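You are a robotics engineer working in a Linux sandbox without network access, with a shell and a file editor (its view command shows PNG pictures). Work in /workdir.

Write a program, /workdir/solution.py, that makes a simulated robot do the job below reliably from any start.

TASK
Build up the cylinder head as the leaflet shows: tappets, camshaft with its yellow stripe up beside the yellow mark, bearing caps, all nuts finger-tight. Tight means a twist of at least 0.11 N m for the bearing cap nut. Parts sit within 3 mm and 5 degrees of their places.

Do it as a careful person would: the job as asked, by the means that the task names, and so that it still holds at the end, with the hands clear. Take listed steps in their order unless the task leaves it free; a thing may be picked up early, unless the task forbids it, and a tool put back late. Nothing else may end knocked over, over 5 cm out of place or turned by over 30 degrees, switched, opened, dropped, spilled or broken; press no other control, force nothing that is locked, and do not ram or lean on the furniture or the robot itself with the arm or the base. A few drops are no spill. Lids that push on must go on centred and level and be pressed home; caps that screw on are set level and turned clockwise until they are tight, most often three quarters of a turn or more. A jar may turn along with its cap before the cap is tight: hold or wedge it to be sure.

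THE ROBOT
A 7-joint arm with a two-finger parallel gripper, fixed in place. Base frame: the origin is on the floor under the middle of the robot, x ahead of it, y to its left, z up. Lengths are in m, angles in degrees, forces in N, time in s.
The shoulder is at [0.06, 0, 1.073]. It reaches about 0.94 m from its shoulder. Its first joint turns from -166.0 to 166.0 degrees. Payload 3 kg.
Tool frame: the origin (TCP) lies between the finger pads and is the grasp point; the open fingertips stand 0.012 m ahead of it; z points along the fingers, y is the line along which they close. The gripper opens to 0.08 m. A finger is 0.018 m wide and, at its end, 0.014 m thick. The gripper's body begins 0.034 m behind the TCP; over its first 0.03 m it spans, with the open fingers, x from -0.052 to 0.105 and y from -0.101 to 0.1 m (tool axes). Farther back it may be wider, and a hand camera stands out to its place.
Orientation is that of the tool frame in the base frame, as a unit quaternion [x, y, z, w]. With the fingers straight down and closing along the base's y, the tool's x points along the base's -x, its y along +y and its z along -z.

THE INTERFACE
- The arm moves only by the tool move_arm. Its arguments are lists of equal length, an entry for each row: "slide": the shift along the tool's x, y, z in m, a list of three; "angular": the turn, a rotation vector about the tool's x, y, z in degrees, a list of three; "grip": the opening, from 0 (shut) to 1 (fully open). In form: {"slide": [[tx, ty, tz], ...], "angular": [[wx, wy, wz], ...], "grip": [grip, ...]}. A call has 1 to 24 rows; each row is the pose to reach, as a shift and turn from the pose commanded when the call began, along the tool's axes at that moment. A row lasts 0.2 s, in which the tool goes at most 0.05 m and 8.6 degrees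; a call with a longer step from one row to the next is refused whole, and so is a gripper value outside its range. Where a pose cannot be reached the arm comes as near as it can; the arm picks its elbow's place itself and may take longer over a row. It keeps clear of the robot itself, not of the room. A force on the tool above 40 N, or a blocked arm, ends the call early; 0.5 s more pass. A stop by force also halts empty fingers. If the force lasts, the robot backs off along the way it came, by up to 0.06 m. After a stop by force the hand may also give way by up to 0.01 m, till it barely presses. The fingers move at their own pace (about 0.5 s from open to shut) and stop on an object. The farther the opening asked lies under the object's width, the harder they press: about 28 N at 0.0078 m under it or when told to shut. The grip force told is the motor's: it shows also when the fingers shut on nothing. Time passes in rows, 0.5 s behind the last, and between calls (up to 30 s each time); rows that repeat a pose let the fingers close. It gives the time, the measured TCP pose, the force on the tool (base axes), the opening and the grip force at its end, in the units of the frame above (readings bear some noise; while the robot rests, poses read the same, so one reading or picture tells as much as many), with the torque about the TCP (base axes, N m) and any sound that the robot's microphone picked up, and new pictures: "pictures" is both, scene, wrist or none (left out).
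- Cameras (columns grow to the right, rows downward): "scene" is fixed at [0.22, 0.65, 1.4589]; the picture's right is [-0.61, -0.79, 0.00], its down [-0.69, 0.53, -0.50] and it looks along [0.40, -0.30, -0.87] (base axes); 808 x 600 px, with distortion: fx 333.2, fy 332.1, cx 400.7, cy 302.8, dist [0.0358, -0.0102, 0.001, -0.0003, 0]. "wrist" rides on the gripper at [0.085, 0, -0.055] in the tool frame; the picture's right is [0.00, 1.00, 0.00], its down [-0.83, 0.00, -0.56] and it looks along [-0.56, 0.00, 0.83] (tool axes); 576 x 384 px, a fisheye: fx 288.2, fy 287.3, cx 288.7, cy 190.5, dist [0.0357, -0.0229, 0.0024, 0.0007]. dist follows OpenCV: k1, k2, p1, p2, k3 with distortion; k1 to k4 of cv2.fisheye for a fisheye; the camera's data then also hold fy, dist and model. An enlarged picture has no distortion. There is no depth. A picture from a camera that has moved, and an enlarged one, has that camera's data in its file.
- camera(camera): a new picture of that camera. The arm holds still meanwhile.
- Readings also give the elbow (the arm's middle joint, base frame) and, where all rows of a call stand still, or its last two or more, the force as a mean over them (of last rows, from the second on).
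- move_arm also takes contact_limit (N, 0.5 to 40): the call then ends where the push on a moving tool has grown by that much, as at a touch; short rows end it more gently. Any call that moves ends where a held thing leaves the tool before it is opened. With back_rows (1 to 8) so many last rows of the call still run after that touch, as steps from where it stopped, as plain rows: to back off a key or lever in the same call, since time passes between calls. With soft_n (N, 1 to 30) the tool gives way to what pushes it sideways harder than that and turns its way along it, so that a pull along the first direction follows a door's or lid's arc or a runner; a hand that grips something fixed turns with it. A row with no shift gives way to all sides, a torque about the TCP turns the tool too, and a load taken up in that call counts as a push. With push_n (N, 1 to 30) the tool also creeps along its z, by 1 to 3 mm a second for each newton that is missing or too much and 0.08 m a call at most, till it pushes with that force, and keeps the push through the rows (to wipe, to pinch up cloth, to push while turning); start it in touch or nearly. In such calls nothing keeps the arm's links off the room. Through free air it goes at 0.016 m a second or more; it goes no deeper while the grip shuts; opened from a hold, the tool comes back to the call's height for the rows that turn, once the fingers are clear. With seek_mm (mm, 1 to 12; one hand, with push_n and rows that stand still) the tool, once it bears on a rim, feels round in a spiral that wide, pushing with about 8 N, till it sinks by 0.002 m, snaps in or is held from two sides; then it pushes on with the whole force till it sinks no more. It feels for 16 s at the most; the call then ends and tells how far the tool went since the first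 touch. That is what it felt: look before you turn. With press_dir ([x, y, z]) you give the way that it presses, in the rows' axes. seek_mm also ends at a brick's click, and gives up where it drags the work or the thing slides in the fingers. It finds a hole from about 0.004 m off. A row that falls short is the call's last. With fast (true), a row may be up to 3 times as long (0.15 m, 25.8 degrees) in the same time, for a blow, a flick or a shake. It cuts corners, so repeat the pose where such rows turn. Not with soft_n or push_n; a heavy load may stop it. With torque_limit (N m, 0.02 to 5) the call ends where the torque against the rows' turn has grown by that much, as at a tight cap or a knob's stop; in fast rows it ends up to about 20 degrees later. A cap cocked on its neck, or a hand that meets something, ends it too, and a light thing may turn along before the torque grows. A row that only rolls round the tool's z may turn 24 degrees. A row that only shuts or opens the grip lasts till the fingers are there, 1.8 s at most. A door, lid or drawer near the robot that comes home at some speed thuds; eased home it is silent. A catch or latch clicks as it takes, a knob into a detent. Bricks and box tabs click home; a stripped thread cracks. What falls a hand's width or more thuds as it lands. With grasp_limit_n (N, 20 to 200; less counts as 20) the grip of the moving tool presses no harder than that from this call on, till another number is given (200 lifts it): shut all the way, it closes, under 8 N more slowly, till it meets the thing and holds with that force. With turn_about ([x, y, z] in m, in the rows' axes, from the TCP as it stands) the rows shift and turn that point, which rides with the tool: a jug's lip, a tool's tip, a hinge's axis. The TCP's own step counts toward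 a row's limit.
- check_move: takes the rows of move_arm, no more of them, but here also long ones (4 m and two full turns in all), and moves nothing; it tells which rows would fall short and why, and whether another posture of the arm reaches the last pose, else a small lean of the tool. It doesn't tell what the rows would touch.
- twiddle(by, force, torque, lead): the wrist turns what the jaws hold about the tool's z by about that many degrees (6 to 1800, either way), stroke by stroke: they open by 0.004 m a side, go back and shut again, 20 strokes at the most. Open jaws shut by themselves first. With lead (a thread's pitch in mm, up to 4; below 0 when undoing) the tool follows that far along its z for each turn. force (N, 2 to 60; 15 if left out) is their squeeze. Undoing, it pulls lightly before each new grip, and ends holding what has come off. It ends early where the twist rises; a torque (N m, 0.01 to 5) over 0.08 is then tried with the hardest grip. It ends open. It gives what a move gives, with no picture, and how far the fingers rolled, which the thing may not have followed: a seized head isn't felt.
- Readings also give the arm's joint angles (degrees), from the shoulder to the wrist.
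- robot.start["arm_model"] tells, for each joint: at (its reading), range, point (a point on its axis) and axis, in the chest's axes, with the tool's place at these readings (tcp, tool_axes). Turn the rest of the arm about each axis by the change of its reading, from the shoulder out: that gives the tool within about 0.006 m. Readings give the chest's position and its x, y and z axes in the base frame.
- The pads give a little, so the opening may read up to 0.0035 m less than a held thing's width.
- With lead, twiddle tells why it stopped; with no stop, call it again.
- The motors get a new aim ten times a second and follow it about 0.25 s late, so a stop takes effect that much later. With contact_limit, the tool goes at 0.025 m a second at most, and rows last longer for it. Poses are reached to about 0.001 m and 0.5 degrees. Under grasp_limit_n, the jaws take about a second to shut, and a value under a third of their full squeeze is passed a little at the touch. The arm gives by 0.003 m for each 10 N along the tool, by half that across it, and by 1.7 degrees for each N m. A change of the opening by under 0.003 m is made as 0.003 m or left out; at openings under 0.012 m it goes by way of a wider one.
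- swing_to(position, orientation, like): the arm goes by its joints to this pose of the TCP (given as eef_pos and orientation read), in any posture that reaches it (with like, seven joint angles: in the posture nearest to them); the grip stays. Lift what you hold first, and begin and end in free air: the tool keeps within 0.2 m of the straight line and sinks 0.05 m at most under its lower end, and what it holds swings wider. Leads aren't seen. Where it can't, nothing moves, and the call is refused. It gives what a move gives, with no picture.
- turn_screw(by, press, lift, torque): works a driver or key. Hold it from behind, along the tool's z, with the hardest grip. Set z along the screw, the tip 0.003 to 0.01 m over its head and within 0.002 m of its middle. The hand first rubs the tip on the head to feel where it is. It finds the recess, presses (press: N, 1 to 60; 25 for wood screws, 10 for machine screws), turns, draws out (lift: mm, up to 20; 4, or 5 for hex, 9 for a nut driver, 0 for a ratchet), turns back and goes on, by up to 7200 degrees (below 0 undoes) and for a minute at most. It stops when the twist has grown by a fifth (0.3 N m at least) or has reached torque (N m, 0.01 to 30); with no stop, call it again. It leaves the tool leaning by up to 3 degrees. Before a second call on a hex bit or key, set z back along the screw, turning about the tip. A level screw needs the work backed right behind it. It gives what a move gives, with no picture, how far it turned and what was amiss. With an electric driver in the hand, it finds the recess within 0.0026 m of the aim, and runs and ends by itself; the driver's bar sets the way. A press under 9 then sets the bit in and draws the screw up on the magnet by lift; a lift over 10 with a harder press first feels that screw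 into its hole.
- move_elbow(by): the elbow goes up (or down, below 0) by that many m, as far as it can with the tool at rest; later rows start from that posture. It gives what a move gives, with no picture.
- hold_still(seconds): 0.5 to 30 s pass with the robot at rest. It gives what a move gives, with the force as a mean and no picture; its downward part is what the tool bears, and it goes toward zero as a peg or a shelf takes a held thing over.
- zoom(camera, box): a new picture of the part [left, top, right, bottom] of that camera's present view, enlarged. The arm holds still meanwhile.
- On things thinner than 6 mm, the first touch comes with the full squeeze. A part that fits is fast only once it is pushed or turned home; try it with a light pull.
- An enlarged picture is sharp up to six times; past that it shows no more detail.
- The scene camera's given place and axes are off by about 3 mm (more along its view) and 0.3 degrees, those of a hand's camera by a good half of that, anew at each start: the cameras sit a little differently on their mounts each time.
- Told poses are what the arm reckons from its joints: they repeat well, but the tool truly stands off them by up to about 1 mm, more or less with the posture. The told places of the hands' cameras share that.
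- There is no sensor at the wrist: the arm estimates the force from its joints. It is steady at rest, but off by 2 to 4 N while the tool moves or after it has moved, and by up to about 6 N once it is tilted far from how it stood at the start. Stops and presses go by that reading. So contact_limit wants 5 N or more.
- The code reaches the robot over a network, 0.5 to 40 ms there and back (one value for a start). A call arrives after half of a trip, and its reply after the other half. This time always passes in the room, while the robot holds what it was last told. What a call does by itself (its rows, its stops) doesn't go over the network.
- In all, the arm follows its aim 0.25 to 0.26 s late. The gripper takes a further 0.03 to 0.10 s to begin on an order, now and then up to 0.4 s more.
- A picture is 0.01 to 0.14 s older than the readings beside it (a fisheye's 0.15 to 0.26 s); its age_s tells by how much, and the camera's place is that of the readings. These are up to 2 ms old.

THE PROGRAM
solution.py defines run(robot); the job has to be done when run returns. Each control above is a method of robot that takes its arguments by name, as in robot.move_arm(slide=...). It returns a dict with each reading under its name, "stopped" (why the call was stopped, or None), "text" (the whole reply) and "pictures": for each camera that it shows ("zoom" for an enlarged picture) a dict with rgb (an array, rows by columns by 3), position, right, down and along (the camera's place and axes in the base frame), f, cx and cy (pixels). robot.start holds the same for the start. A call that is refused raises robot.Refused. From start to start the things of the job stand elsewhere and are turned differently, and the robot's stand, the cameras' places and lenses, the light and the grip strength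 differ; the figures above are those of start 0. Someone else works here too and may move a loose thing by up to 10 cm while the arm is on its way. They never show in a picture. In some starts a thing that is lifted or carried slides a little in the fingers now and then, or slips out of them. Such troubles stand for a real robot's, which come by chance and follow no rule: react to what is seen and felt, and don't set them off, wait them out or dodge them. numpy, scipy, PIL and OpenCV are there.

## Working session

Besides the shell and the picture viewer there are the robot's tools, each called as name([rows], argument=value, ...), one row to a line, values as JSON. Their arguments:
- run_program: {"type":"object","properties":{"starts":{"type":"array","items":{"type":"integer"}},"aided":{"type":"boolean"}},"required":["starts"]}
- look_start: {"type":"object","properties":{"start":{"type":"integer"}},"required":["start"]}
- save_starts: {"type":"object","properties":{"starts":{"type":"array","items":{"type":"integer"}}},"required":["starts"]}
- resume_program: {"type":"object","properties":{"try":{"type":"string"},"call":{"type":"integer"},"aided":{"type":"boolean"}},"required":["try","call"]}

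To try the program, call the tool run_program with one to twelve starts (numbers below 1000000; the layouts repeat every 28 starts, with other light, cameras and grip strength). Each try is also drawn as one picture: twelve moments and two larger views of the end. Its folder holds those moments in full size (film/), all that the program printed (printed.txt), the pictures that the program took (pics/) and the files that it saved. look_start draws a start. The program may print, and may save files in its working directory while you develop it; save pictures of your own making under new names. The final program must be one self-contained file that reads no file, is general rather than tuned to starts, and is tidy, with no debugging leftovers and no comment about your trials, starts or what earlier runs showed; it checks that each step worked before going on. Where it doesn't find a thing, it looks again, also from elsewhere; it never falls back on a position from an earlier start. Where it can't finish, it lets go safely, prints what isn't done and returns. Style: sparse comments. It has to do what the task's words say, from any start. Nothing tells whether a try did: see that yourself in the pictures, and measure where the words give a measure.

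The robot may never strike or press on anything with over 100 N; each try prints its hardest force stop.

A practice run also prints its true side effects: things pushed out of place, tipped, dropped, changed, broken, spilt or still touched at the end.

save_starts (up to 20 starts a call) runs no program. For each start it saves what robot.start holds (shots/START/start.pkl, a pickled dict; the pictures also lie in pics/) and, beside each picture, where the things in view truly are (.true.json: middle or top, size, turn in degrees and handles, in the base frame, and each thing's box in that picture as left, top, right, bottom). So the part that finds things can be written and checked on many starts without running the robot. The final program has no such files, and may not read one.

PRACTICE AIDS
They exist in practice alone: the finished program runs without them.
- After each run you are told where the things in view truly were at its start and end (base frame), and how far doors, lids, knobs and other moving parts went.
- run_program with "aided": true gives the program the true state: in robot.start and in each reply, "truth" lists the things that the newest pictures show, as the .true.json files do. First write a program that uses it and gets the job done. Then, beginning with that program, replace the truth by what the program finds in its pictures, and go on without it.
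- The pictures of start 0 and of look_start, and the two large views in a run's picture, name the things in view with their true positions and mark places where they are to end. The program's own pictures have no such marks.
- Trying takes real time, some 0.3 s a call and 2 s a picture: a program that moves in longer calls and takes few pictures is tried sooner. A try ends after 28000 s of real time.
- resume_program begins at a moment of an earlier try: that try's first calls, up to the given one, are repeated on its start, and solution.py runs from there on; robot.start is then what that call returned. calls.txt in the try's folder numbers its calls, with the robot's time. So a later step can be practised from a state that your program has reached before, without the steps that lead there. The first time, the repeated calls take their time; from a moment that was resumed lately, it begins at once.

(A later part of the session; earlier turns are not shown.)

```bash
cd /workdir && cat src/e_bench.py src/d_parts.py
```

```text
class Bench:
    """What lies where, as found with the wrist camera."""

    def __init__(self, arm):
        self.arm = arm
        self.level = BENCH
        self.head = self.tint = self.front = self.bare = None
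        self.views = []
        self.fixed = []
        self.loose = []
        self.fitted = []
        self.mistaken = []

    def blocks(self, but=None):
        return self.fixed + [b for part in self.loose + self.fitted if part is not but for b in part.blocks]

    def travel(self, goal):
        """Goes to the goal by the lowest route that is clear."""
        self.arm.unwind()
        points, blocks = hand_points(max(self.arm.opening, self.arm.width)), self.blocks()
        for height in (0.19, 0.24, 0.31):
            route = self.arm.route(goal, self.level + height)
            aloft = [f for f in route if f.p[2] > self.level + height - MM]
            if self.head and all(clearance(f, points, blocks) > 0.015 for f in aloft):
                break
        self.arm.glide(route)

    def viewpoint(self, target, distance, yaw, tilt):
        """The pose that looks at the target, tilted less or set aside where the arm can't be otherwise."""
        outward = rot('z', azimuth(target))[:, 0]
        for aside, lean in itertools.product((0, -0.05, 0.05, -0.1, 0.1, -0.15, 0.15), range(tilt, -21, -4)):
            R = down(yaw, lean)
            tool = Frame(target + outward * aside - R @ self.arm.camera.world(UP * distance), R)
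            if reachable(tool) and stretch(tool) < 0.69 and clearance(tool, hand_points(0.08), self.fixed) > 0.02:
                return tool
        raise Mishap('there is no place to look from')

    def sweep(self, azimuths):
        if abs(azimuths[0] - azimuth(self.arm.pose.p)) > abs(azimuths[-1] - azimuth(self.arm.pose.p)):
            azimuths = azimuths[::-1]
        views = []
        for angle in azimuths:
            self.travel(self.viewpoint(polar(angle, 0.6, self.level), 0.43, angle + 90, 24))
            views.append(self.arm.look())
        return views

    def plan(self, height, grain, screens=()):
        views = [View(v.picture, self.arm, v.screens + list(screens)) for v in self.views]
        centre = self.head.p if self.head else SHOULDER
        return Plan(views, np.r_[centre[:2], self.level + height], 0.75 if self.head else 0.95, grain)

    def find_head(self):
        for azimuths in (range(-40, 96, 27), range(-148, -66, 27), range(122, 150, 27)):
            self.views += self.sweep(list(azimuths))
            plan = self.plan(DECK, 0.004)
            score, rough = plan.match(plan.rgb.mean(2) / 255, paint_head, 0.19, range(0, 180, 3))
            if score > 0.3 and self.measure_head(rough):
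                return
        raise Unfinished('the cylinder head was not found')

    def measure_head(self, rough):
        """Fits the head, and with it the camera's seat on the hand, in views from all round."""
        arm, facing = self.arm, azimuth(rough.p)
        self.travel(self.viewpoint(rough.p, 0.3, facing, 30))
        first = arm.look(rough.p, 0.19)
        guesses = [rough.raised(dz * MM).turned(a + flip)
                   for dz in range(-30, 31, 6) for a in range(-4, 5, 2) for flip in (0, 180)]
        fits = [fit(HEAD, f, [first], (3, 3, 6, 0, 0, 2)) for _, f in scan(HEAD, guesses, first, 0.02, 0.002)[:4]]
        head, share = max(fits, key=lambda f: f[1])
        mark = first.sample(head.world(np.array([[(-163, y, 6) for y in range(-54, -32, 3)]]) * MM))[0]
        if share < 0.4 or yellowness(mark).mean() < 0.15:
            return False
        views = []
        for x, turn, tilt in ((-80, -80, 0), (80, 10, 34), (80, 100, 0), (-80, 190, 30)):
            arm.go(self.viewpoint(head.at(x, 0, 0), 0.2 if tilt else 0.185, facing + turn, tilt))
            views.append(arm.look(head.at(x, 0, 0), 0.1))
        seen = [scan(HEAD, [head], view, 0.016, 0.001)[0][1].p for view in views]
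        head = Frame(np.mean(seen, axis=0), head.R)
        offset = np.mean([(head.p - p) @ view.eye.R for p, view in zip(seen, views)], axis=0)
        head, arm.mount = fit(HEAD, head, views + [first], (3, 3, 3, 0, 0, 1), mount=arm.mount + np.r_[offset, 0, 0, 0])
        stud = Frame(head.at(0, -24, STUD + 12), down(facing + 90)).moved(np.r_[0, 7 * MM, 0, 0, 0, 0])
        arm.opening = 0
        arm.glide(arm.route(stud.raised(0.008), stud.p[2] + 0.04))
        error = arm.feel(stud.raised(-0.008)) - head.at(0, 0, STUD)[2]
        arm.go(arm.aim.raised(0.03))
        if abs(error) < 0.006:
            head, arm.mount = fit(HEAD, head.raised(error), views + [first], (3, 3, 0, 0, 0, 1), (1.5, 0.8, 0.5, 0.5), mount=arm.mount)
        head, share = fit(HEAD, head, views[::2], (1, 1, 0, 0, 0, 0.1), (0.6, 0.5))
        deck = first.sample(head.world(np.array([[(x, y, 0) for x in range(-135, 136, 9)] for y in (-52, 52)]) * MM))[0]
        grey = np.median(deck.reshape(-1, 3), axis=0)
        arm.white = arm.white * grey.mean() / grey
        self.head, self.level = head, head.p[2] - DECK
        self.fixed = [Block(head, (-166, -70, -90), (166, 70, 0)), Block(head, (-135, -82, -90), (135, 82, -10)),
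                      Block(head, (-172, -60, -30), (-155, -25, 8))]
        self.fixed += [Block(head, (-164, y - 3, 0), (164, y + 3, 6)) for y in (-63, 63)]
        self.fixed += [Block(head, (x - 3, -66, 0), (x + 3, 66, 6)) for x in (-161, 161)]
        self.fixed += [Block(head, (x - 9, -34, 0), (x + 9, 34, 24.5)) for x in SADDLES]
        self.fixed += [Block(head, (x - 4, y - 4, 0), (x + 4, y + 4, 54.5), 4 * MM) for x, y in STUDS]
        return share > 0.4

    def survey(self):
        """Finds the bare bench, the leaflet, the camshaft and the small parts."""
        plan = self.plan(0, 0.005, [(HEAD, self.head)])
        gap = self.fixed[0].distance(plan.points)
        self.tint = np.median(chroma(plan.rgb[plan.seen & (gap > 0.03) & (gap < 0.15)]), axis=0)
        facing = azimuth(self.head.p) - 90
        paper = plan.rgb.min(2) / 255 * (saturation(plan.rgb) < 0.3)
        paper *= (gap < 0.45) & (apart(plan.points, SHOULDER) > apart(self.head.p, SHOULDER))
        score, edge = plan.match(paper, paint_leaflet, 0.27, facing + np.arange(-60, 61, 3))
        if score > 0.5:
            self.fixed.append(Block(Frame(edge.p, edge.R @ rot('x', -22)), (-230, 0, 0), (230, 100, 300)))
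        self.front = self.find_front(plan)
        self.bare = plan.points, plan.seen & self.ground(plan.rgb)[0] & self.within(plan.points)
        self.find_shaft()
        for kind in COUNTS:
            self.search(kind)

    def find_front(self, plan):
        """The bench's front edge, the longest straight step between head and robot; its y points off the bench."""
        head = self.head if self.head.local(SHOULDER)[1] > 0 else self.head.turned(180)
        x, y = np.moveaxis(head.local(plan.points)[..., :2], -1, 0)
        slope = np.gradient(cv2.GaussianBlur(np.log(plan.rgb.mean(2) + 10), (0, 0), 1))
        step = abs(slope[1] * head.R[0, 1] + slope[0] * head.R[1, 1]) * plan.seen
        edge = max(np.arange(0.12, 0.5, 0.005), key=lambda d: np.median(step[(abs(y - d) < 0.004) & (abs(x) < 0.5)]))
        return Frame(head.at(0, edge / MM, 0), head.R)

    def within(self, points):
        return (self.front.local(points)[..., 1] < 0) & (apart(points, self.head.p) < 0.6)

    def find_shaft(self):
        plan = self.plan(0.035, 0.003)
        score, rough = plan.match(plan.rgb.mean(2) / 255, paint_camshaft, 0.19, range(0, 360, 3))
        self.loose = [p for p in self.loose if p.kind is not SHAFT]
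        if score > 0.35:
            self.loose.append(Part(SHAFT, rough.raised(-0.006)))

    def locate_shaft(self, seat):
        """Measures the camshaft where it was last seen, else where a new sweep shows it, else in its seat."""
        for attempt in range(3):
            part = next((p for p in self.loose if p.kind is SHAFT), None)
            frame = part and self.measure_shaft(part.frame)
            if frame:
                part.frame = frame
                return part
            self.loose = [p for p in self.loose if p is not part] + [Part(SHAFT, seat)]
            if attempt == 0:
                self.arm.opening = 0.08
                self.views = self.sweep([azimuth(self.head.p) + a for a in range(-54, 55, 27)])
                self.find_shaft()
        raise Mishap('the camshaft is not to be seen')

    def missing(self, kind):
        return COUNTS[kind] - sum(p.kind is kind for p in self.loose + self.fitted)

    def on_head(self, part):
        return self.fixed[0].distance(part.frame.p) < 0.08 and part.frame.p[2] > self.head.p[2] - 0.01

    def screens(self, but=None):
        return [(HEAD, self.head)] + [(p.kind.shape, p.frame) for p in self.loose + self.fitted if p is not but]

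    def search(self, kind, toppled=False):
        """Looks closer at the likely spots of the last sweep till no part of this kind is missing."""
        spots = self.spots(self.plan(2 * kind.half[2], 0.002, self.screens()), kind)
        for _ in range(5):
            spots = [p for p in spots if self.vacant(p)]
            if not spots or self.missing(kind) <= 0:
                return
            centre = np.mean([p for p in spots[:self.missing(kind)] if apart(p, spots[0]) < 0.17], axis=0)
            self.inspect(centre, [kind] * toppled)
            spots = [p for p in spots if apart(p, centre) > 0.12]

    def inspect(self, centre, toppled=(), turn=0):
        """Looks down on a patch of the bench and notes the parts there; the toppled kinds may lie any way up."""
        arm, centre = self.arm, np.r_[centre[:2], self.level + 0.01]
        self.travel(self.viewpoint(centre, 0.33, azimuth(centre) + turn, 30))
        view = arm.look(centre, 0.19)
        before, hand = self.loose, view.screens
        view.screens = hand + [(HEAD, self.head)]
        self.loose = [p for p in before if p.kind is SHAFT or self.on_head(p) or not covers(view, p.frame.p)]
        before = [p for p in before if p not in self.loose]
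        toppled = {*toppled, *(p.kind for p in before if p.frame.tilt > 20)}
        for kinds, any_way, least in ((COUNTS, False, 0.5), (toppled, True, 0.4)):
            view.screens, hits = hand + self.screens(), []
            for kind in [kind for kind in kinds if self.missing(kind) > 0]:
                plan = Plan([view], np.r_[centre[:2], self.level + 2 * kind.half[2]], 0.25, 0.0015)
                for spot in self.spots(plan, kind)[:self.missing(kind) + 6]:
                    hits.append((kind, *match_part(kind, self.standing(kind, spot, view), view, 0.012 + 0.006 * any_way, any_way)))
            for kind, frame, share in sorted(hits, key=lambda hit: -hit[2]):
                if (share > least and self.missing(kind) > 0 and self.vacant(frame.p)
                        and all(p.kind is not kind or apart(p.frame.p, frame.p) > 0.005 for p in self.mistaken)):
                    same = [p for p in before + self.mistaken[-1:] if p.kind is kind and apart(p.frame.p, frame.p) < 0.04]
                    self.loose.append(Part(kind, same[0].like(frame) if same else frame))

    def examine(self, part):
        """Looks closely at a loose part and notes how it lies; forgets it if it isn't there."""
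        kind, guess = part.kind, part.frame
        view = self.arm.look(guess.p, kind.size + 0.014)
        near = [(shape, place) for shape, place in self.screens(part) if shape in (HEAD, CAMSHAFT) or apart(place.p, guess.p) < 0.07]
        frame, share = match_part(kind, guess, view, 0.012, screens=near)
        if share < 0.6:
            leaning = [fit(kind.shape, f, [view], (3, 3, 3, 10, 10, 10), screens=near) for f in (frame, guess)]
            frame, share = max([(f, s - 0.06) for f, s in leaning] + [(frame, share)], key=lambda f: f[1])
        if share < 0.48:
            self.loose.remove(part)
            self.mistaken.append(part)
            return False
        part.frame = part.like(frame)
        return True

    def ground(self, rgb):
        """Which colours are the bench's, and which a tray's."""
        off = chroma(rgb) - self.tint
        tray = (off[..., 1] < -0.022) | (off[..., 2] > 0.14)
        return ~tray & (np.linalg.norm(off, axis=-1) < 0.065), tray & (rgb.max(-1) > 35)

    def spots(self, plan, kind):
        """Patches of the kind's colour amid bench or tray that no known thing accounts for, those in a tray first."""
        window = (2 * round((kind.size + 0.02) / plan.grain) + 1,) * 2
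        bench, tray, seen = (cv2.blur((mask & plan.seen).astype(np.float32), window) for mask in (*self.ground(plan.rgb), True))
        likely = (bench + tray > 0.55 * seen) & (abs(apart(plan.points, SHOULDER) - 0.62) < 0.36) & self.within(plan.points)
        return [p for p in blobs(plan, kind, likely * (1 + 2 * tray)) if self.vacant(p)]

    def vacant(self, point):
        return all(block.distance(point) > 0.003 for block in self.blocks())

    def standing(self, kind, spot, view):
        """The frame of a part that stands at the spot, on the bare bench or in a tray."""
        ring = np.array([[rot('z', a)[:, 0] * k for a in range(0, 360, 10)] for k in (0.8, 1.1, 1.4)])
        rgb, seen = view.sample(np.r_[spot[:2], self.level] + ring * (kind.size + 0.004))
        bench, tray = (mask[seen].sum() for mask in self.ground(rgb))
        return Frame(np.r_[spot[:2], self.level + TRAY * (tray > bench) + kind.half[2]], np.eye(3))

    def measure_shaft(self, rough):
        """The camshaft's frame, its z through the stripe, or None if it isn't near the rough one."""
        arm, screens = self.arm, [(HEAD, self.head)]
        level = Frame(rough.p, rot('z', rough.yaw))
        across = azimuth(level.p) + wrap(level.yaw + 90 - azimuth(level.p), 180)
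        self.travel(self.viewpoint(level.at(-16, 0, 0), 0.3, across, 32))
        views = [arm.look(level.at(-16, 0, 0), 0.19)]
        guesses = [level.turned(a).raised(dz * MM) for a in np.arange(-4, 4.1, 1) for dz in (-8, 0, 8)]
        guesses = [level] + [f for _, f in scan(CAMSHAFT, guesses, views[0], 0.016, 0.002, screens)[:3]]
        frame, share = max((fit(CAMSHAFT, f, views, (3, 3, 4, 0, 2, 2), (1.5, 0.8, 0.5, 0.5), level.R, screens) for f in guesses),
                           key=lambda f: f[1])
        if share < 0.42:
            return None
        arm.go(self.viewpoint(frame.at(-150, 0, 0), 0.22, across, 32))
        views.append(arm.look(frame.at(-140, 0, 0), 0.06))
        frame, share = fit(CAMSHAFT, frame, views, (2, 2, 4, 0, 2, 1), (1.5, 0.8, 0.5), level.R, screens)
        angles = np.arange(-85, 85.1, 0.5)
        rim = np.array([[rot('x', a) @ (x * MM, 0, 22.3 * MM) for a in angles] for x in (-175.5, -173.5, -171.5)])
        yellow = yellowness(views[1].sample(frame.world(rim))[0]).mean(0)
        stripe = yellow > max(0.35, 0.5 * yellow.max())
        roll = angles[stripe].mean() if stripe.sum() > 8 else 179.0
        return Frame(frame.p, frame.R @ rot('x', roll)) if share > 0.42 else None

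    def room(self, tool, opening, but=None):
        """How clear the hand is of everything at this pose; below zero if it can't be there."""
        points = hand_points(opening)
        if (not reachable(tool) or not reachable(tool.raised(HOVER))
                or tool.world(points)[:, 2].min() < self.level + 0.002 or tool.world(BODY)[:, 2].min() < self.level + 0.015):
            return -1.0
        return clearance(tool, points, self.blocks(but))

    def free_spots(self, near):
        """Bare spots of the bench with room for the hand, the handiest first."""
        points, bare = self.bare
        bare = cv2.morphologyEx(bare.astype(np.uint8), cv2.MORPH_CLOSE, np.ones((3, 3), np.uint8))
        points = points[(cv2.distanceTransform(bare, cv2.DIST_L2, 3) > 11) & (abs(apart(points, SHOULDER) - 0.57) < 0.17)][::7]
        room = np.min([b.distance(points + UP * 0.03) for b in self.blocks()], axis=0)
        return points[np.argsort(apart(points, near) - 10 * np.minimum(room, 0.13))]
TILTS = np.arange(-24, 51, 2)
UPS = np.array([down(0, tilt)[2] for tilt in TILTS])


def silver(rgb):
    return np.clip((0.3 - saturation(rgb)) / 0.12, 0, 1) * np.clip((rgb.max(-1) - 60) / 25, 0, 1)


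def black(rgb):
    return np.clip((0.4 - saturation(rgb)) / 0.15, 0, 1) * np.clip((85 - rgb.max(-1)) / 25, 0, 1)


def brass(rgb):
    glare = (rgb[..., :2].min(-1) - 215) / 20
    return np.clip(np.maximum((yellowness(rgb) - 0.22) / 0.12, glare), 0, 1)


class Kind:
    """half is the half size and corner the rounding seen from above (mm); turn is the symmetry."""

    def __init__(self, name, shape, colour, half, corner, turn, tip):
        self.name, self.shape, self.colour, self.turn = name, shape, colour, turn
        self.half, self.corner, self.tip = np.array(half) * MM, corner * MM, tip * MM
        self.least = 13 * MM if turn == 60 else 2 * self.half[0]
        self.size = np.linalg.norm(self.half)
        side = rot('y', 99) @ rot('z', 30) if turn == 60 else rot('y', 90)
        self.rests = [(np.eye(3), turn)] + ([(side, 180)] if turn == 10 else [(side, 360), (rot('y', 180), turn)])

    def depth(self, frame):
        """How far the part reaches below its middle."""
        up = frame.R[2]
        if self is CAP:
            return abs(up) @ self.half
        top = self.least / 2
        return max(np.hypot(*up[:2]) * radius - up[2] * z for radius, z in ((top, self.half[2]), (self.half[0], -self.half[2])))

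    def righted(self, top, up, narrow):
        """The hand's tilt that brings a held part's top nearest to upright, and the angle that is left.

        top and up are given in the tool's axes. A part tipped too little falls back on its head, a cap held
        by its narrow sides can't be turned over, and a steeply tilted hand can't bring a nut down to the bench.
        """
        left = angle_between(UPS, top)
        outcome = np.where(left > 125, 180, left) * (not narrow or left.min() < 15)
        best = np.argmin(outcome + 0.2 * angle_between(UPS, up) + 99 * (self is NUT) * (TILTS > 40))
        return TILTS[best], left[best]

    def faces(self, frame, closing):
        """The direction in which fingers closing this way would come to hold the part, and its width there."""
        y = closing @ frame.R
        if self is CAP:
            ways = list(zip(np.eye(3), 2 * self.half))
        elif self is NUT and frame.tilt < 30:
            ways = [(rot('z', a)[:, 1], self.least) for a in (0, 60, 120)]
        else:
            ways = [(unit(y * [1, 1, 0]), 2 * self.half[0]), (UP, 2 * self.half[2])]
        axis, width = max(ways, key=lambda way: abs(way[0] @ y))
        return frame.R @ axis * np.sign(axis @ y), width


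LARGE = Kind('large tappet', tappet_shape(16.4), silver, (16.5, 16.5, 13), 16.5, 10, 3)
SMALL = Kind('small tappet', tappet_shape(13.9), black, (14, 14, 13), 14, 10, 3)
CAP = Kind('bearing cap', cap_shape(), silver, (9, 34, 10), 0, 180, 0)
NUT = Kind('nut', nut_shape(), brass, (8, 8, 5.5), 8, 60, -1)
SHAFT = Kind('camshaft', CAMSHAFT, silver, (10, 22, 22), 0, 360, 0)
TAPPETS = (LARGE, SMALL)
COUNTS = {LARGE: 3, SMALL: 3, CAP: 3, NUT: 6}


class Part:
    def __init__(self, kind, frame):
        self.kind, self.frame = kind, frame

    def like(self, frame):
        """The part as newly seen. A tappet's outline is the same either way up, so it keeps the way it lay."""
        return frame.flipped() if self.kind in TAPPETS and frame.R[:, 2] @ (self.frame.R[:, 2] + 0.3 * UP) < 0 else frame

    @property
    def blocks(self):
        if self.kind is SHAFT:
            level = Frame(self.frame.p, rot('z', self.frame.yaw))
            spans = [(-179, -161, 22), (-161, 147, 12), (-114, -86, 15.5)] + [(x - 6, x + 6, 22) for x in LOBES]
            return [Block(Frame(self.frame.at((a + b) / 2, 0, 0), level.R @ rot('y', 90)),
                          (-r, -r, (a - b) / 2), (r, r, (b - a) / 2), r * MM) for a, b, r in spans]
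        return [Block(self.frame, -self.kind.half / MM, self.kind.half / MM, self.kind.corner)]


class Block:
    """An obstacle: a box in a frame, given in mm, with rounded upright corners."""

    def __init__(self, frame, low, high, corner=0.0):
        low, high = np.array(low, float), np.array(high, float)
        self.frame = Frame(frame.at(*(low + high) / 2), frame.R)
        self.half, self.corner = (high - low) / 2 * MM - [corner, corner, 0], corner

    def distance(self, points):
        def outside(a, b):
            return np.hypot(np.maximum(a, 0), np.maximum(b, 0)) + np.minimum(np.maximum(a, b), 0)

        q = abs(self.frame.local(points)) - self.half
        return outside(outside(q[..., 0], q[..., 1]) - self.corner, q[..., 2])


def skin(low, high, spacing):
    """Points on the faces of a box given in mm."""
    grid = np.stack(np.meshgrid(*[np.linspace(a, b, int((b - a) / spacing) + 2) for a, b in zip(low, high)]), -1)
    return grid[((grid == low) | (grid == high)).any(-1)] * MM


BODY = np.concatenate([skin((-26, -102, -100), (26, 102, -34), 16), skin((-53, -20, -90), (-26, 20, -40), 16),
                       skin((62, -22, -90), (106, 22, -36), 16), skin((-75, -75, -280), (75, 75, -115), 45)])


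@functools.lru_cache
def hand_points(opening):
    w = opening / MM / 2
    finger = np.concatenate([skin((-9, w, -4), (9, w + 15, 12), 7), skin((-10, w + 4, -16), (10, w + 22, -4), 9),
                             skin((-10, w + 14, -34), (10, w + 32, -16), 9)])
    return np.concatenate([finger, finger * [1, -1, 1], BODY])


def clearance(tool, points, blocks):
    near = [b for b in blocks if b.distance(tool.p) < 0.2]
    return min([0.05] + [b.distance(tool.world(points)).min() for b in near])


class Grasp:
    """A way to take a part with the fingers closing level. It is final if the part can be fitted from it."""

    def __init__(self, part, yaw, tilt, shift=0.0):
        kind, frame, R = part.kind, part.frame, down(yaw, tilt)
        self.part, self.tilt, self.shift = part, tilt, shift
        axis, self.width = kind.faces(frame, R[:, 1])
        self.skew = angle_between(axis, R[:, 1])
        self.opening = min(0.08, self.width + (16 + 0.8 * self.skew * (kind is CAP)) * MM)
        point, lined_up = frame.at(0, shift, 0), turn_onto(axis, R[:, 1])
        self.closed = Frame(point + lined_up @ (frame.p - point), lined_up @ frame.R)
        top = self.closed.R[:, 2] @ R
        self.narrow = kind is CAP and self.width < 0.06
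        self.askew = kind.righted(top, R[2], self.narrow)[1]
        self.final = angle_between(top, -UP) < 7 and not self.narrow
        if self.final:
            self.tool = Frame(point - R[:, 2] * (kind.tip + 12 * MM), R)
        else:
            pad = R @ [-4 * MM * np.clip(tilt / 20, -1, 1), 0, 6 * MM]
            lowest = R[2, 2] * 12 * MM - abs(R[2, 0]) * 9 * MM
            tip = max(kind.tip - 8 * MM, 3.5 * MM - kind.depth(frame))
            self.tool = Frame(point + [-pad[0], -pad[1], tip - lowest], R)
        self.poised = self.tool.raised(kind.depth(frame) + 0.012)


def grasps(part):
    kind = part.kind
    level = min(part.frame.R.T, key=lambda axis: round(abs(axis[2]), 2))
    for yaw in heading(level) + np.arange(0, 360, 10):
        for tilt in (0, 10, -10, 20, -20, 30, 40):
            grasp = Grasp(part, yaw, tilt)
            if grasp.skew < (25 if grasp.narrow or kind is NUT else 8 if kind is CAP else 15):
                yield grasp
                yield from (Grasp(part, yaw, tilt, shift) for shift in (-18, 18) if grasp.narrow)
```

```bash
cd /workdir && cat src/b_shapes.py src/c_vision.py
```

```text
class Shape:
    """Edges to match in pictures, and convex solids that hide edges. Given in mm, kept in m."""

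    def __init__(self, spacing=2.0):
        self.spacing = spacing
        self.points, self.tangents = np.zeros((0, 3)), np.zeros((0, 3))
        self.barrels, self.solids, self.radius = [], [], 0.0

    def line(self, *corners):
        for a, b in zip(np.array(corners[:-1], float), np.array(corners[1:], float)):
            n = max(1, round(np.linalg.norm(b - a) / self.spacing))
            self.points = np.r_[self.points, (a + np.outer((np.arange(n) + 0.5) / n, b - a)) * MM]
            self.tangents = np.r_[self.tangents, np.tile(unit(b - a), (n, 1))]

    @staticmethod
    def spokes(axis, angles):
        u = np.array([0.0, 1.0, 0.0])
        return np.outer(np.cos(angles), u) + np.outer(np.sin(angles), np.cross(axis, u))

    def circle(self, centre, radius, axis=UP, share=1.0):
        n = max(12, round(2 * np.pi * radius * share / self.spacing))
        spokes = self.spokes(axis, (np.arange(n) + 0.5) / n * 2 * np.pi * share)
        self.points = np.r_[self.points, (np.array(centre) + radius * spokes) * MM]
        self.tangents = np.r_[self.tangents, np.cross(axis, spokes)]

    def solid(self, normals, corners):
        self.solids.append((normals, ((normals * corners).sum(1) - 0.15) * MM))
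        self.radius = max(self.radius, np.linalg.norm(abs(corners).max(0)) * MM)

    def box(self, low, high):
        self.solid(np.r_[-np.eye(3), np.eye(3)], np.array([low] * 3 + [high] * 3))

    def barrel(self, a, b, radius, ends=True, sides=True, faces=24):
        a, b = np.array(a, float), np.array(b, float)
        axis = unit(b - a)
        spokes = self.spokes(axis, np.arange(faces) / faces * 2 * np.pi)
        self.solid(np.r_[spokes, [-axis, axis]], np.r_[a + radius * spokes, [a, b]])
        if ends:
            self.circle(a, radius, axis)
            self.circle(b, radius, axis)
        if sides:
            n = max(1, round(np.linalg.norm(b - a) / self.spacing))
            self.barrels.append(((a + np.outer((np.arange(n) + 0.5) / n, b - a)) * MM, axis, radius * MM))

    def hides(self, points, eye):
        hidden = np.zeros(len(points), bool)
        near = np.linalg.norm(np.cross(unit(points - eye), eye), axis=1) < self.radius
        points = points[near]
        for normals, offsets in self.solids if near.any() else ():
            room, rate = offsets - points @ normals.T, (eye - points) @ normals.T + 1e-12
            enter = np.where(rate < 0, room / rate, 0).max(1)
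            hidden[near] |= np.maximum(enter, 0) < np.where(rate > 0, room / rate, 1).min(1)
        return hidden

    def edges(self, frame, eye, screens=()):
        """Points and directions of the edges seen from the eye, in the shape's own frame."""
        local = frame.local(eye)
        points, tangents = [self.points], [self.tangents]
        for spine, axis, radius in self.barrels:
            out = local - spine[0] - axis * ((local - spine[0]) @ axis)
            c = min(1.0, radius / np.linalg.norm(out))
            for side in (-1, 1):
                points.append(spine + radius * (c * unit(out) + side * np.sqrt(1 - c * c) * np.cross(axis, unit(out))))
                tangents.append(np.tile(axis, (len(spine), 1)))
        points, tangents = np.concatenate(points), np.concatenate(tangents)
        hidden = self.hides(points, local)
        for shape, place in screens:
            hidden |= shape.hides(place.local(frame.world(points)), place.local(eye))
        return points[~hidden], tangents[~hidden]


BORES = {'large tappet': (-129, -29, 71), 'small tappet': (-71, 29, 129)}
SADDLES = (0, -100, 100)
STUDS = [(x, y) for x in SADDLES for y in (-24, 24)]
LOBES = (-129, -71, -29, 29, 71, 129)
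BOLT_HOLES = [(x, y) for x in (-146, -50, 50, 146) for y in (-46, 46)]
BENCH = 0.74  # usual bench height: only aims the first look
DECK = 0.0845
STUD = 53.5
TRAY = 0.004
HOVER = 0.045
PITCH = 0.00125


def head_shape():
    s = Shape(2.5)
    for x, y, radius in [(x, 0, 16.7) for x in BORES['large tappet']] + [(x, 0, 14.2) for x in BORES['small tappet']]:
        s.circle((x, y, 0), radius)
    for x, y in BOLT_HOLES:
        s.circle((x, y, 0), 5.4)
    s.box((-164, -68, -85), (164, 68, 0))
    s.box((-135, -84, -85), (135, 84, -10))
    for x in SADDLES:
        s.box((x - 10, -35, 0), (x + 10, 35, 25))
    for x, y in STUDS:
        s.box((x - 5, y - 5, 25), (x + 5, y + 5, 56))
    return s


def tappet_shape(radius):
    s = Shape()
    s.barrel((0, 0, -11.8), (0, 0, 12.5), radius)
    return s


def cap_shape():
    s = Shape()
    x, y, arch = 8.7, 33.6, 12.3
    s.box((-x, -y, -10), (x, y, 9.7))
    s.line((-x, -y, 9.7), (x, -y, 9.7), (x, y, 9.7), (-x, y, 9.7), (-x, -y, 9.7))
    for side in (-1, 1):
        s.line(*[(a * x, b * side, -10) for a, b in ((-1, arch), (-1, y), (1, y), (1, arch), (-1, arch))])
        s.circle((x * side, 0, -10), arch, np.array([1.0, 0, 0]), 0.5)
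        for end in (-1, 1):
            s.line((x * side, y * end, -10), (x * side, y * end, 9.7))
            s.circle((0, 24 * side, 10 * end), 5)
    return s


def nut_shape():
    s = Shape(1.0)
    s.barrel((0, 0, -5.5), (0, 0, -4), 8, sides=False)
    s.barrel((0, 0, -4), (0, 0, 5.5), 6.5, ends=False, sides=False, faces=6)
    corners = [rot('z', a)[:, 0] * 7.5 for a in range(0, 361, 60)]
    s.line(*[c + UP * 5.5 for c in corners])
    for c in corners[:6]:
        s.line(c - UP * 4, c + UP * 5.5)
    for z in (-5.5, 5.5):
        s.circle((0, 0, z), 4.1)
    return s


def camshaft_shape():
    s = Shape(2.5)
    for a, b, radius in [(-178.5, -168.5, 22), (-114, -111, 15.5), (-89, -86, 15.5), (-11, 11, 12), (89, 111, 12)]:
        s.barrel((a, 0, 0), (b, 0, 0), radius)
    s.barrel((-161, 0, 0), (146.5, 0, 0), 10, ends=False)
    s.barrel((-168.5, 0, 0), (-161, 0, 0), 13, ends=False, sides=False)
    s.barrel((-111, 0, 0), (-89, 0, 0), 12, ends=False, sides=False)
    for x in LOBES:
        s.barrel((x - 6, 0, 0), (x + 6, 0, 0), 21, ends=False, sides=False)
        for face in (-6, 6):
            s.circle((x + face * 1.02, 0, 0), 10.1, np.array([1.0, 0, 0]))
    return s


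def finger_shape(width):
    s = Shape()
    w = width / MM / 2
    for side in (-1, 1):
        for inner, outer, z0, z1 in [(0, 19, -10, 13), (8, 34, -34, -8)]:
            ys = sorted([side * (w + inner), side * (w + outer)])
            s.box((-11, ys[0], z0), (11, ys[1], z1))
    s.box((-52, -110, -90), (35, 110, -32))
    return s


HEAD, CAMSHAFT = head_shape(), camshaft_shape()
def edge_pixels(view, frame, points, tangents):
    """Where edges fall in the picture, their normals there, and metres per pixel."""
    x = frame.world(points)
    uv = view.project(x)
    along = unit(view.project(x + tangents @ frame.R.T * 1e-4) - uv)
    return uv, along[:, ::-1] * [-1, 1], np.linalg.norm(x - view.eye.p, axis=1) / view.f[0]


def find_edges(view, uv, normals, span):
    """Offset and strength of the best colour step within span pixels along each normal."""
    blur = max(1.0, span / 6)
    image = cv2.GaussianBlur(view.rgb, (0, 0), blur)
    offsets = np.linspace(-1.3 * span, 1.3 * span, 27)
    at = (uv[:, None] + normals[:, None] * offsets[:, None]).astype(np.float32)
    profile = cv2.remap(image, at[..., 0], at[..., 1], cv2.INTER_LINEAR, borderMode=cv2.BORDER_REPLICATE)
    step = offsets[1] - offsets[0]
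    slope = np.linalg.norm(gaussian_filter1d(profile, 1.0, axis=1, order=1), axis=2) * blur / step
    a, b, c = slope[:, :-2], slope[:, 1:-1], slope[:, 2:]
    merit = np.where((b >= a) & (b > c), b * np.exp(-0.5 * (offsets[1:-1] / span) ** 2), 0)
    pick = np.arange(len(uv)), merit.argmax(1)
    shift = np.clip((a - c)[pick] / (2 * (a - 2 * b + c)[pick] - 1e-9), -0.5, 0.5)
    return offsets[1:-1][pick[1]] + shift * step, np.clip((b[pick] - 1.5) / 3, 0, 1) * (merit[pick] > 0)


def fit(shape, start, views, sigma, spans=(2.5, 1.5, 0.8, 0.5, 0.5), axes=np.eye(3), screens=(), mount=None):
    """Moves the shape onto the edges in the views; returns its frame and the share of edges found.

    sigma is how far it may be from start: mm along and degrees about the axes. Given a rough mount,
    the camera's seat on the hand is fitted as well, and returned in place of the share.
    """
    seated = mount is not None
    sigma = np.r_[sigma, [2, 2, 4, 0.3, 0.3, 0.3] * seated] * np.tile([MM] * 3 + [np.pi / 180] * 3, 1 + seated)

    def place(x):
        step = x * sigma
        frame = Frame(start.p + axes @ step[:3], Rotation.from_rotvec(axes @ step[3:6]).as_matrix() @ start.R)
        return frame, [v.told.moved(step[6:]) if seated else v.eye for v in views]

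    x, share = np.r_[np.zeros(6), mount / sigma[6:] if seated else []], 0.0
    for span in spans:
        frame, eyes = place(x)
        nudged = [place(x + 0.01 * e) for e in np.eye(len(x))]
        rows = []
        for i, view in enumerate(views):
            view.eye = eyes[i]
            points, tangents = shape.edges(frame, view.eye.p, list(screens) + view.screens)
            uv, normals, scale = edge_pixels(view, frame, points, tangents)
            seen = view.inside(uv)
            if seen.sum() < 10:
                continue
            points, uv, normals, scale = points[seen], uv[seen], normals[seen], scale[seen]
            offset, strength = find_edges(view, uv, normals, max(2.0, span * MM / scale.mean()))
            slopes = [((view.project(f.world(points), e[i]) - uv) * normals).sum(1) / 0.01 for f, e in nudged]
            noise = np.maximum(0.3 * span * MM / scale, 0.5)
            rows.append(np.c_[np.array([offset] + slopes).T / noise[:, None], strength])
        if not rows:
            return start, 0.0
        rows = np.concatenate(rows)
        offset, slopes, strength = rows[:, 0], rows[:, 1:-1], rows[:, -1]
        step = np.zeros(len(x))
        for _ in range(6):
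            weight = strength / (1 + (offset - slopes @ step) ** 2) * 30 * len(views) / len(rows)
            step = np.linalg.solve(slopes.T * weight @ slopes + np.eye(len(x)), slopes.T * weight @ offset - x)
        x += step
        share = np.mean(strength * np.exp(-((offset - slopes @ step) / 2) ** 2))
    return place(x)[0], (x[6:] * sigma[6:] if seated else share)


def scan(shape, frames, view, reach, grain, screens=()):
    """Slides the shape level from each frame; returns (score, frame) pairs, the best first."""
    distance = np.linalg.norm(frames[0].p - view.eye.p)
    blur = max(0.8, 0.6 * grain * view.f[0] / distance)
    image = cv2.GaussianBlur(view.rgb, (0, 0), blur)
    gx, gy = (cv2.Sobel(image, cv2.CV_32F, *d, scale=blur / 8) for d in ((1, 0), (0, 1)))
    tensor = np.dstack([(gx * gx).sum(2), (gx * gy).sum(2), (gy * gy).sum(2)])
    steps = np.arange(-round(reach / grain), round(reach / grain) + 1) * grain
    shifts = np.array([(x, y, 0) for x in steps for y in steps])
    found = []
    for frame in frames:
        points, tangents = shape.edges(frame, view.eye.p, list(screens) + view.screens)
        if len(points) < 20:
            continue
        uv, n, _ = edge_pixels(view, frame, points, tangents)
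        at = (uv + (view.project(frame.p + shifts) - view.project(frame.p))[:, None]).astype(np.float32)
        t = cv2.remap(tensor, at[..., 0], at[..., 1], cv2.INTER_LINEAR)
        across = np.abs(t[..., 0] * n[:, 0] ** 2 + 2 * t[..., 1] * n[:, 0] * n[:, 1] + t[..., 2] * n[:, 1] ** 2)
        total = t[..., 0] + t[..., 2] + 1e-6
        scores = ((across / total) ** 3 * np.sqrt(total) / (np.sqrt(total) + 4)).mean(1)
        found.append((scores.max(), Frame(frame.p + shifts[scores.argmax()], frame.R)))
    return sorted(found, key=lambda f: -f[0])


class Plan:
    """The views laid flat on a level plane, seen from above."""

    def __init__(self, views, centre, half, grain):
        self.grain = grain
        steps = np.arange(-round(half / grain), round(half / grain) + 1) * grain
        self.points = centre + np.stack([*np.meshgrid(steps, steps), np.zeros((len(steps),) * 2)], -1)
        self.rgb = np.zeros(self.points.shape, np.float32)
        nearest = np.full(self.points.shape[:2], np.inf)
        for view in views:
            rgb, seen = view.sample(self.points)
            distance = apart(self.points, view.eye.p)
            take = seen & (distance < nearest)
            self.rgb[take], nearest[take] = rgb[take], distance[take]
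        self.seen = np.isfinite(nearest)

    def match(self, image, paint, half, yaws):
        """Best (score, frame) of a pattern; paint gives its values and extent from x and y in mm."""
        n = round(half / self.grain)
        x, y = np.meshgrid(*[np.arange(-n, n + 1) * self.grain / MM] * 2)
        image = cv2.copyMakeBorder(image.astype(np.float32), n, n, n, n, cv2.BORDER_REPLICATE)
        best = (-1.0, None)
        for yaw in yaws:
            c, s = rot('z', yaw)[:2, 0]
            values, extent = paint(c * x + s * y, c * y - s * x)
            extent = extent.astype(np.float32)
            values = cv2.GaussianBlur(values.astype(np.float32), (0, 0), 0.7)
            values = (values - (values * extent).sum() / extent.sum()) * extent
            cross, mean, square = (cv2.matchTemplate(a, b, cv2.TM_CCORR)
                                   for a, b in ((image, values), (image, extent), (image * image, extent)))
            spread = np.maximum(square - mean ** 2 / extent.sum(), 0) + 0.003 * extent.sum()
            score = cross / np.sqrt(spread * (values ** 2).sum())
            at = np.unravel_index(score.argmax(), score.shape)
            if score[at] > best[0]:
                best = (score[at], Frame(self.points[at], rot('z', yaw)))
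        return best


def saturation(rgb):
    return (rgb.max(-1) - rgb.min(-1)) / (rgb.max(-1) + 12)


def yellowness(rgb):
    return (rgb[..., :2].min(-1) - rgb[..., 2]) / (rgb.max(-1) + 12)


def paint_head(x, y):
    values = np.where((abs(x) < 163) & (abs(y) < 66), 1.0, 0.4)
    for hx, hy, radius in [(x, 0, 15) for x in LOBES] + [(x, y, 5) for x, y in BOLT_HOLES]:
        values[np.hypot(x - hx, y - hy) < radius] = 0
    return values, (abs(x) < 172) & (abs(y) < 74)


def paint_camshaft(x, y):
    values = np.where((abs(y) < 10) & (abs(x + 7) < 154), 0.0, 0.4)
    for middle, half, radius in [(x, 6, 15) for x in LOBES] + [(-172, 8, 20), (-100, 14, 13), (0, 11, 12), (100, 11, 12)]:
        values[(abs(x - middle) < half) & (abs(y) < radius)] = 1
    return values, (abs(x + 16) < 170) & (abs(y) < 16)


def paint_leaflet(x, y):
    return (abs(x) < 220) & (y > 0), (abs(x) < 260) & (abs(y) < 25)


def chroma(rgb):
    return rgb / (rgb.sum(-1, keepdims=True) + 1)


def covers(view, point):
    """Whether the view shows all round the point."""
    return view.sample(point + np.array([[(x, y, 0) for x in (-0.02, 0.02) for y in (-0.02, 0.02)]]))[1].all()


def blobs(plan, kind, weight):
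    """Points where a patch has the kind's colour and its surroundings have not, the clearest first."""
    mask = (kind.colour(plan.rgb) * plan.seen).astype(np.float32)
    radius = np.sqrt(kind.half[0] * kind.half[1]) / plan.grain
    score = cv2.GaussianBlur(mask, (0, 0), 0.6 * radius) - cv2.GaussianBlur(mask, (0, 0), 1.5 * radius)
    peaks = (weight > 0) & (score > 0.14) & (score == cv2.dilate(score, np.ones((2 * round(1.2 * radius) + 1,) * 2, np.uint8)))
    return plan.points[peaks][np.argsort(-(score * weight)[peaks])]


def has_colour(kind, frame, view):
    dome = np.array([rot('z', a) @ rot('y', b) @ UP for a in range(0, 360, 30) for b in (35, 55)])
    rgb, seen = view.sample(frame.world(dome[None] @ frame.R * kind.half * 0.9))
    return ((brass(rgb) if kind is NUT else saturation(rgb) < 0.3) * seen).mean() > 0.35


def match_part(kind, guess, view, reach, toppled=True, screens=()):
    """Fits a part that rests near the guess, on the same floor; returns its frame and the share of edges found."""
    floor = np.r_[guess.p[:2], guess.p[2] - kind.depth(guess)]
    best = (guess, 0.0)
    for i, (rest, period) in enumerate(kind.rests):
        if i and (not toppled or i == 1 and best[1] > 0.8):
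            break
        resting = Frame(floor, rest)
        frames = [resting.raised(kind.depth(resting)).turned(a) for a in range(0, period, 10)]
        for _, found in scan(kind.shape, frames, view, reach, 0.001 if kind is NUT else 0.0015, screens)[:1 + (period > 180)]:
            frame, share = fit(kind.shape, found, [view], (2, 2, 0, 0, 0, 8 * (period > 10)), (1.5, 0.8, 0.5, 0.5), screens=screens)
            share = (share - 0.04 * (i > 0)) * has_colour(kind, frame, view)
            best = max(best, (frame, share), key=lambda f: f[1])
    return best


def shows_recess(kind, frame, view):
    """Whether the end of a tappet that faces the camera is the hollow one: its far wall breaks the smooth shading."""
    away = heading(frame.local(view.eye.p)) + 180
    arc = np.array([rot('z', away + a)[:, 0] for a in np.arange(-60, 60.1, 0.5)]) * (kind.half[0] - 2.2 * MM)

    def shade(depth):
        band = UP * (kind.half[2] - np.arange(depth, depth + 1.7, 0.1) * MM)[:, None]
        rgb = view.sample(frame.world(arc[:, None] + band))[0]
        return np.median(cv2.blur(np.log(rgb.mean(2) + 20), (1, 21)), axis=1)

    wall, near, far = shade(0), shade(2.6), shade(4.3)
    return np.percentile(abs(wall - near - 1.2 * (near - far)), 50) > 0.11
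```

```bash
cd /workdir && cat src/z_dev.py; cat onlyshaft.py; cat lg.sh; cat ev.sh; ls
```

```text
import time, traceback, pickle
TRUTH = {}
NAMES = {'large tappet': 'large silver tappet', 'small tappet': 'small black tappet', 'bearing cap': 'bearing cap', 'nut': 'bearing cap nut', 'camshaft': 'camshaft'}
LOG = open('log.txt', 'w')
STATE = {'calls': 0, 't': 0.0, 'truth': [], 'job': None}
def log(*a):
    print(f"[{STATE['calls']} {STATE['t']:.0f}s]", *a, file=LOG, flush=True)
def r1(x, n=1):
    return np.round(np.asarray(x, float), n).tolist()
class Spy:
    def __init__(self, robot):
        self.r, self.start, self.Refused = robot, robot.start, robot.Refused
        if RESUME: STATE['calls'] = RESUME[1]
    def __getattr__(self, name):
        def call(**k):
            r = getattr(self.r, name)(**k)
            STATE['calls'] += 1; STATE['t'] = r.get('time_s', STATE['t'])
            if r.get('truth'): STATE['truth'] = r['truth']
            if r.get('truth') and name != 'move_arm':
                for x in r['truth']:
                    key = (x['name'], tuple(x['centre']))
                    if x.get('tilt', 0) > 8 and x['name'] in NAMES.values() and key not in TRUTH:
                        TRUTH[key] = 1; log('TILTED', x['name'], x['centre'], x['yaw'], x['tilt'])
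            if name == 'move_arm':
                extra = [x for x in r['text'].split('\n') if x.split(':')[0] not in ('time_s', 'eef_pos', 'orientation', 'wrist_force', 'moment', 'width', 'gripper_force', 'joint angles', 'elbow', 'chest position', 'chest axes', 'mean force', "joints allow a turn about the tool's z of")]
                opts = {a: b for a, b in k.items() if a not in ('slide', 'angular', 'grip', 'press_dir')}
                log('  mv', len(k['grip']), opts or '', r['eef_pos'], 'F', r['wrist_force'], 'Mz', r['moment'][2], 'w', r['width'], r['gripper_force'], 'j', [round(x) for x in r['joint angles']], 'elb', round(r['elbow'][2], 2), ('STOP ' + r['stopped'][:90]) if r['stopped'] else '', str([x for x in extra if not x.startswith('stopped in')] or '')[:400])
            else:
                log('  ', name)
            return r
        return call
def versus(kind, frame):
    t = [x for x in STATE['truth'] if x['name'] == NAMES[kind.name]]
    if not t: return ''
    p = frame.at(-16, 0, 0) if kind is SHAFT else frame.p
    x = min(t, key=lambda x: np.linalg.norm(x['centre'] - p))
    return f"err {r1((p - x['centre']) / MM)} yaw {wrap(frame.yaw - x['yaw'] - (30 if kind is NUT else 0), kind.turn):.1f} true tilt {x['tilt']}"
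_fit = fit
def fit(shape, start, views, sigma, *a, **k):
    f, s = _fit(shape, start, views, sigma, *a, **k)
    if len(a) > 1: k['axes'] = a[1]
    kind = next((x for x in (LARGE, SMALL, CAP, NUT, SHAFT) if x.shape is shape), None)
    d = start.inv @ f
    if np.ndim(s) or s > 0.45 or sigma[2]: log('fit', kind.name if kind else 'head', r1(f.p / MM), f'yaw {f.yaw:.2f} tilt {f.tilt:.1f}', 'moved', r1((f.p - start.p) @ k.get('axes', np.eye(3)) / MM), r1(Rotation.from_matrix(f.R @ start.R.T).as_rotvec(degrees=True) @ k.get('axes', np.eye(3))), 'share', r1(s, 2) if np.ndim(s) == 0 else (r1(s[:3] / MM, 2), r1(np.degrees(s[3:]), 2)), versus(kind, f) if kind else '')
    STATE.setdefault('fits', []).append((STATE['calls'], kind.name if kind else 'head', f.p, f.R, start.p, start.R, s))
    return f, s
_sr = shows_recess
def shows_recess(kind, frame, view):
    r = _sr(kind, frame, view)
    log('RECESS', kind.name, r, versus(kind, frame))
    return r
_print = print
def print(*a, **k):
    _print(*a, **k)
    if 'file' not in k: log('PRINT', *a)
_run = run
_init = Job.__init__
def _new(self, robot):
    STATE['job'] = self
    _init(self, robot)
Job.__init__ = _new
RESUME = None
_look = Arm.look
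def _lk(self, *a):
    v = _look(self, *a)
    STATE.setdefault('looks', {})[STATE['calls']] = (v.told.p, (self.pose.p, self.pose.R), self.width)
    STATE.setdefault('truths', {})[STATE['calls']] = STATE['truth']
    return v
Arm.look = _lk
KINDS = {k.name: k for k in (LARGE, SMALL, CAP, NUT, SHAFT)}
def fr(f): return (f.p, f.R)
def snapshot(j):
    b, a = j.bench, j.arm
    return dict(step=STATE.get('step', 0), camera=fr(a.camera), mount=a.mount, white=a.white, aim=fr(a.aim), opening=a.opening, head=fr(b.head), level=b.level, tint=b.tint, bare=b.bare, front=fr(b.front),
                fixed=[(fr(x.frame), x.half, x.corner) for x in b.fixed], loose=[(p.kind.name, fr(p.frame)) for p in b.loose], fitted=[(p.kind.name, fr(p.frame)) for p in b.fitted])
def restore(j, d):
    b, a = j.bench, j.arm
    a.mount, a.white, a.aim, a.opening = d['mount'], d['white'], Frame(*d['aim']), d['opening']
    a.camera = Frame(*d['camera'])
    b.head, b.level, b.tint, b.bare = Frame(*d['head']), d['level'], d['tint'], d['bare']
    b.front = Frame(*d['front']) if 'front' in d else Frame(b.head.at(0, -265, 0), b.head.turned(180).R)
    b.bare = b.bare[0], b.bare[1] & b.within(b.bare[0])
    for f, h, c in d['fixed']:
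        x = Block(b.head, (0, 0, 0), (1, 1, 1)); x.frame, x.half, x.corner = Frame(*f), h, c; b.fixed.append(x)
    b.loose = [Part(KINDS[k], Frame(*f)) for k, f in d['loose']]; b.fitted = [Part(KINDS[k], Frame(*f)) for k, f in d['fitted']]
    STATE['skip'] = d['step']
_insist = Job.insist
def _ins(self, name, *a):
    if name.startswith('finding'): return _insist(self, name, *a)
    step = STATE.get('step', 0)
    if step >= STATE.get('skip', 0):
        n = STATE['calls']
        log('STEP', step, name, a[1:] and [getattr(x, 'name', x) for x in a[1:]], 'call', n)
        pickle.dump(snapshot(self), open(f'ckpt_{n}.pkl', 'wb'))
        _insist(self, name, *a)
    STATE['step'] = step + 1
Job.insist = _ins
_close = Job.close_on
def _cl(self, g):
    log('GRASP', g.part.kind.name, r1(g.part.frame.p / MM, 0), 'lies', round(g.part.frame.tilt), 'final', g.final, 'tilt', g.tilt, 'askew', round(g.askew), 'shift', g.shift, 'w', r1(g.width / MM), 'room', r1(self.bench.room(g.tool, g.opening, g.part) / MM), versus(g.part.kind, g.part.frame))
    _close(self, g)
Job.close_on = _cl
_inspect = Bench.inspect
def _in(self, centre, toppled=(), turn=0):
    _inspect(self, centre, toppled, turn)
    log('INSPECT', r1(centre[:2], 3), [k.name for k in toppled], 'missing', [self.missing(k) for k in COUNTS])
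Bench.inspect = _in
def run(robot):
    if RESUME:
        Bench.find_head = lambda self: None
        import glob
        n = max(c for c in (int(f.split('_')[-1][:-4]) for f in glob.glob(f'/workdir/runs/{RESUME[0]}/ckpt_*.pkl')) if c <= RESUME[1])
        def survey(self):
            restore(STATE['job'], pickle.load(open(f'/workdir/runs/{RESUME[0]}/ckpt_{n}.pkl', 'rb')))
            if n != RESUME[1]: self.arm.aim, self.arm.opening = self.arm.pose, 0.08
        Bench.survey = survey
    t0 = time.time()
    try:
        _run(Spy(robot))
    except Exception:
        print(traceback.format_exc()[-900:])
    j = STATE['job']; b = j.bench
    pickle.dump({'fits': STATE.get('fits'), 'looks': STATE.get('looks'), 'truths': STATE.get('truths'), 'mount': j.arm.mount, 'white': j.arm.white, 'head': b.head and (b.head.p, b.head.R), 'tint': getattr(b, 'tint', None),
                 'loose': [(p.kind.name, p.frame.p, p.frame.R) for p in b.loose], 'leaflet': (b.fixed[-1].frame.p, b.fixed[-1].frame.R) if b.fixed else None}, open('state.pkl', 'wb'))
    _print('real', round(time.time() - t0), 'cpu', round(time.process_time()), 'loose', len(b.loose), 'fitted', len(b.fitted))
_fit_nut = Job.fit_nut
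def _fnut(self, stud):
    r = _fit_nut(self, stud)
    log('TURNED', stud, round(r, 1))
    return r
Job.fit_nut = _fnut

_fs = Job.fit_shaft
def _only(self):
    _fs(self)
    raise Unfinished('test ends')
Job.fit_shaft = _only
_sm = Job.shaft_move
def _smv(self, part, seat):
    r = _sm(self, part, seat)
    log('GRASP shaft', r1(part.frame.p / MM), 'roll', round(np.degrees(np.arctan2(part.frame.R[2, 1], part.frame.R[2, 2]))), r and ('tilt', round(180 - r[0].tilt), 'left', round(r[2].tilt)), versus(SHAFT, part.frame))
    return r
Job.shaft_move = _smv

_restore = restore
def restore(j, d):
    _restore(j, d)
    f = next(p.frame for p in j.bench.loose if p.kind is SHAFT)
    j.rest = Frame(np.r_[f.p[:2], j.bench.level + 0.029], f.R)
#!/bin/bash
# summary of a batch
for d in /workdir/runs/$1_*; do echo "== $(basename $d) $(grep -h 'fit head.*share (' $d/log.txt | awk '{print $7}' | tr -d ']' | tr '\n' ' ') seeks $(grep -c seek_mm $d/log.txt)"; grep -h "PRINT\|passed its limit\|out of reach\|blocked" $d/log.txt | grep -v Traceback | cut -c1-${2:-170} | head -${3:-8}; done
#!/bin/bash
# events of one run: ev.sh 033_start16 [from call] [to call]
grep -h "STEP\|PRINT\|GRASP\|DROP\|INSPECT\|RECESS\|TILTED\|passed its\|out of reach\|blocked\|left the tool" /workdir/runs/$1*/log.txt | awk -v a=${2:-0} -v b=${3:-99999} '{n=substr($1,2)+0; if(n>=a && n<=b) print}' | sed 's/ tappet//g; s/bearing //g; s/true tilt/tt/; s/ [0-9]*s\]/]/' | cut -c1-${4:-150}
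__pycache__
ba.py
ba2.py
dl.py
drop.py
drop2.py
ed.py
env.sh
ev.sh
fit0.pkl
flip.py
grid.py
lg.sh
lib.py
meas.py
meas2.py
mk.py
mont.py
noscrew.py
onlyshaft.py
pics
runs
sh.py
shots
solution.py
src
src_v1
src_v2
src_v3
src_v4
st_.py
start0
stop.py
t1.py
t10.py
t11.py
t12.py
t13.py
t14.py
t15.py
t16.py
t17.py
t18.py
t19.py
t2.py
t20.py
t21.py
t22.py
t23.py
t24.py
t25.py
t26.py
t27.py
t28.py
t29.py
t3.py
t30.py
t31.py
t4.py
t5.py
t6.py
t7.py
t8.py
t9.py
v
x1.py
x2.py
x3.py
xb2.py
xbase.py
```

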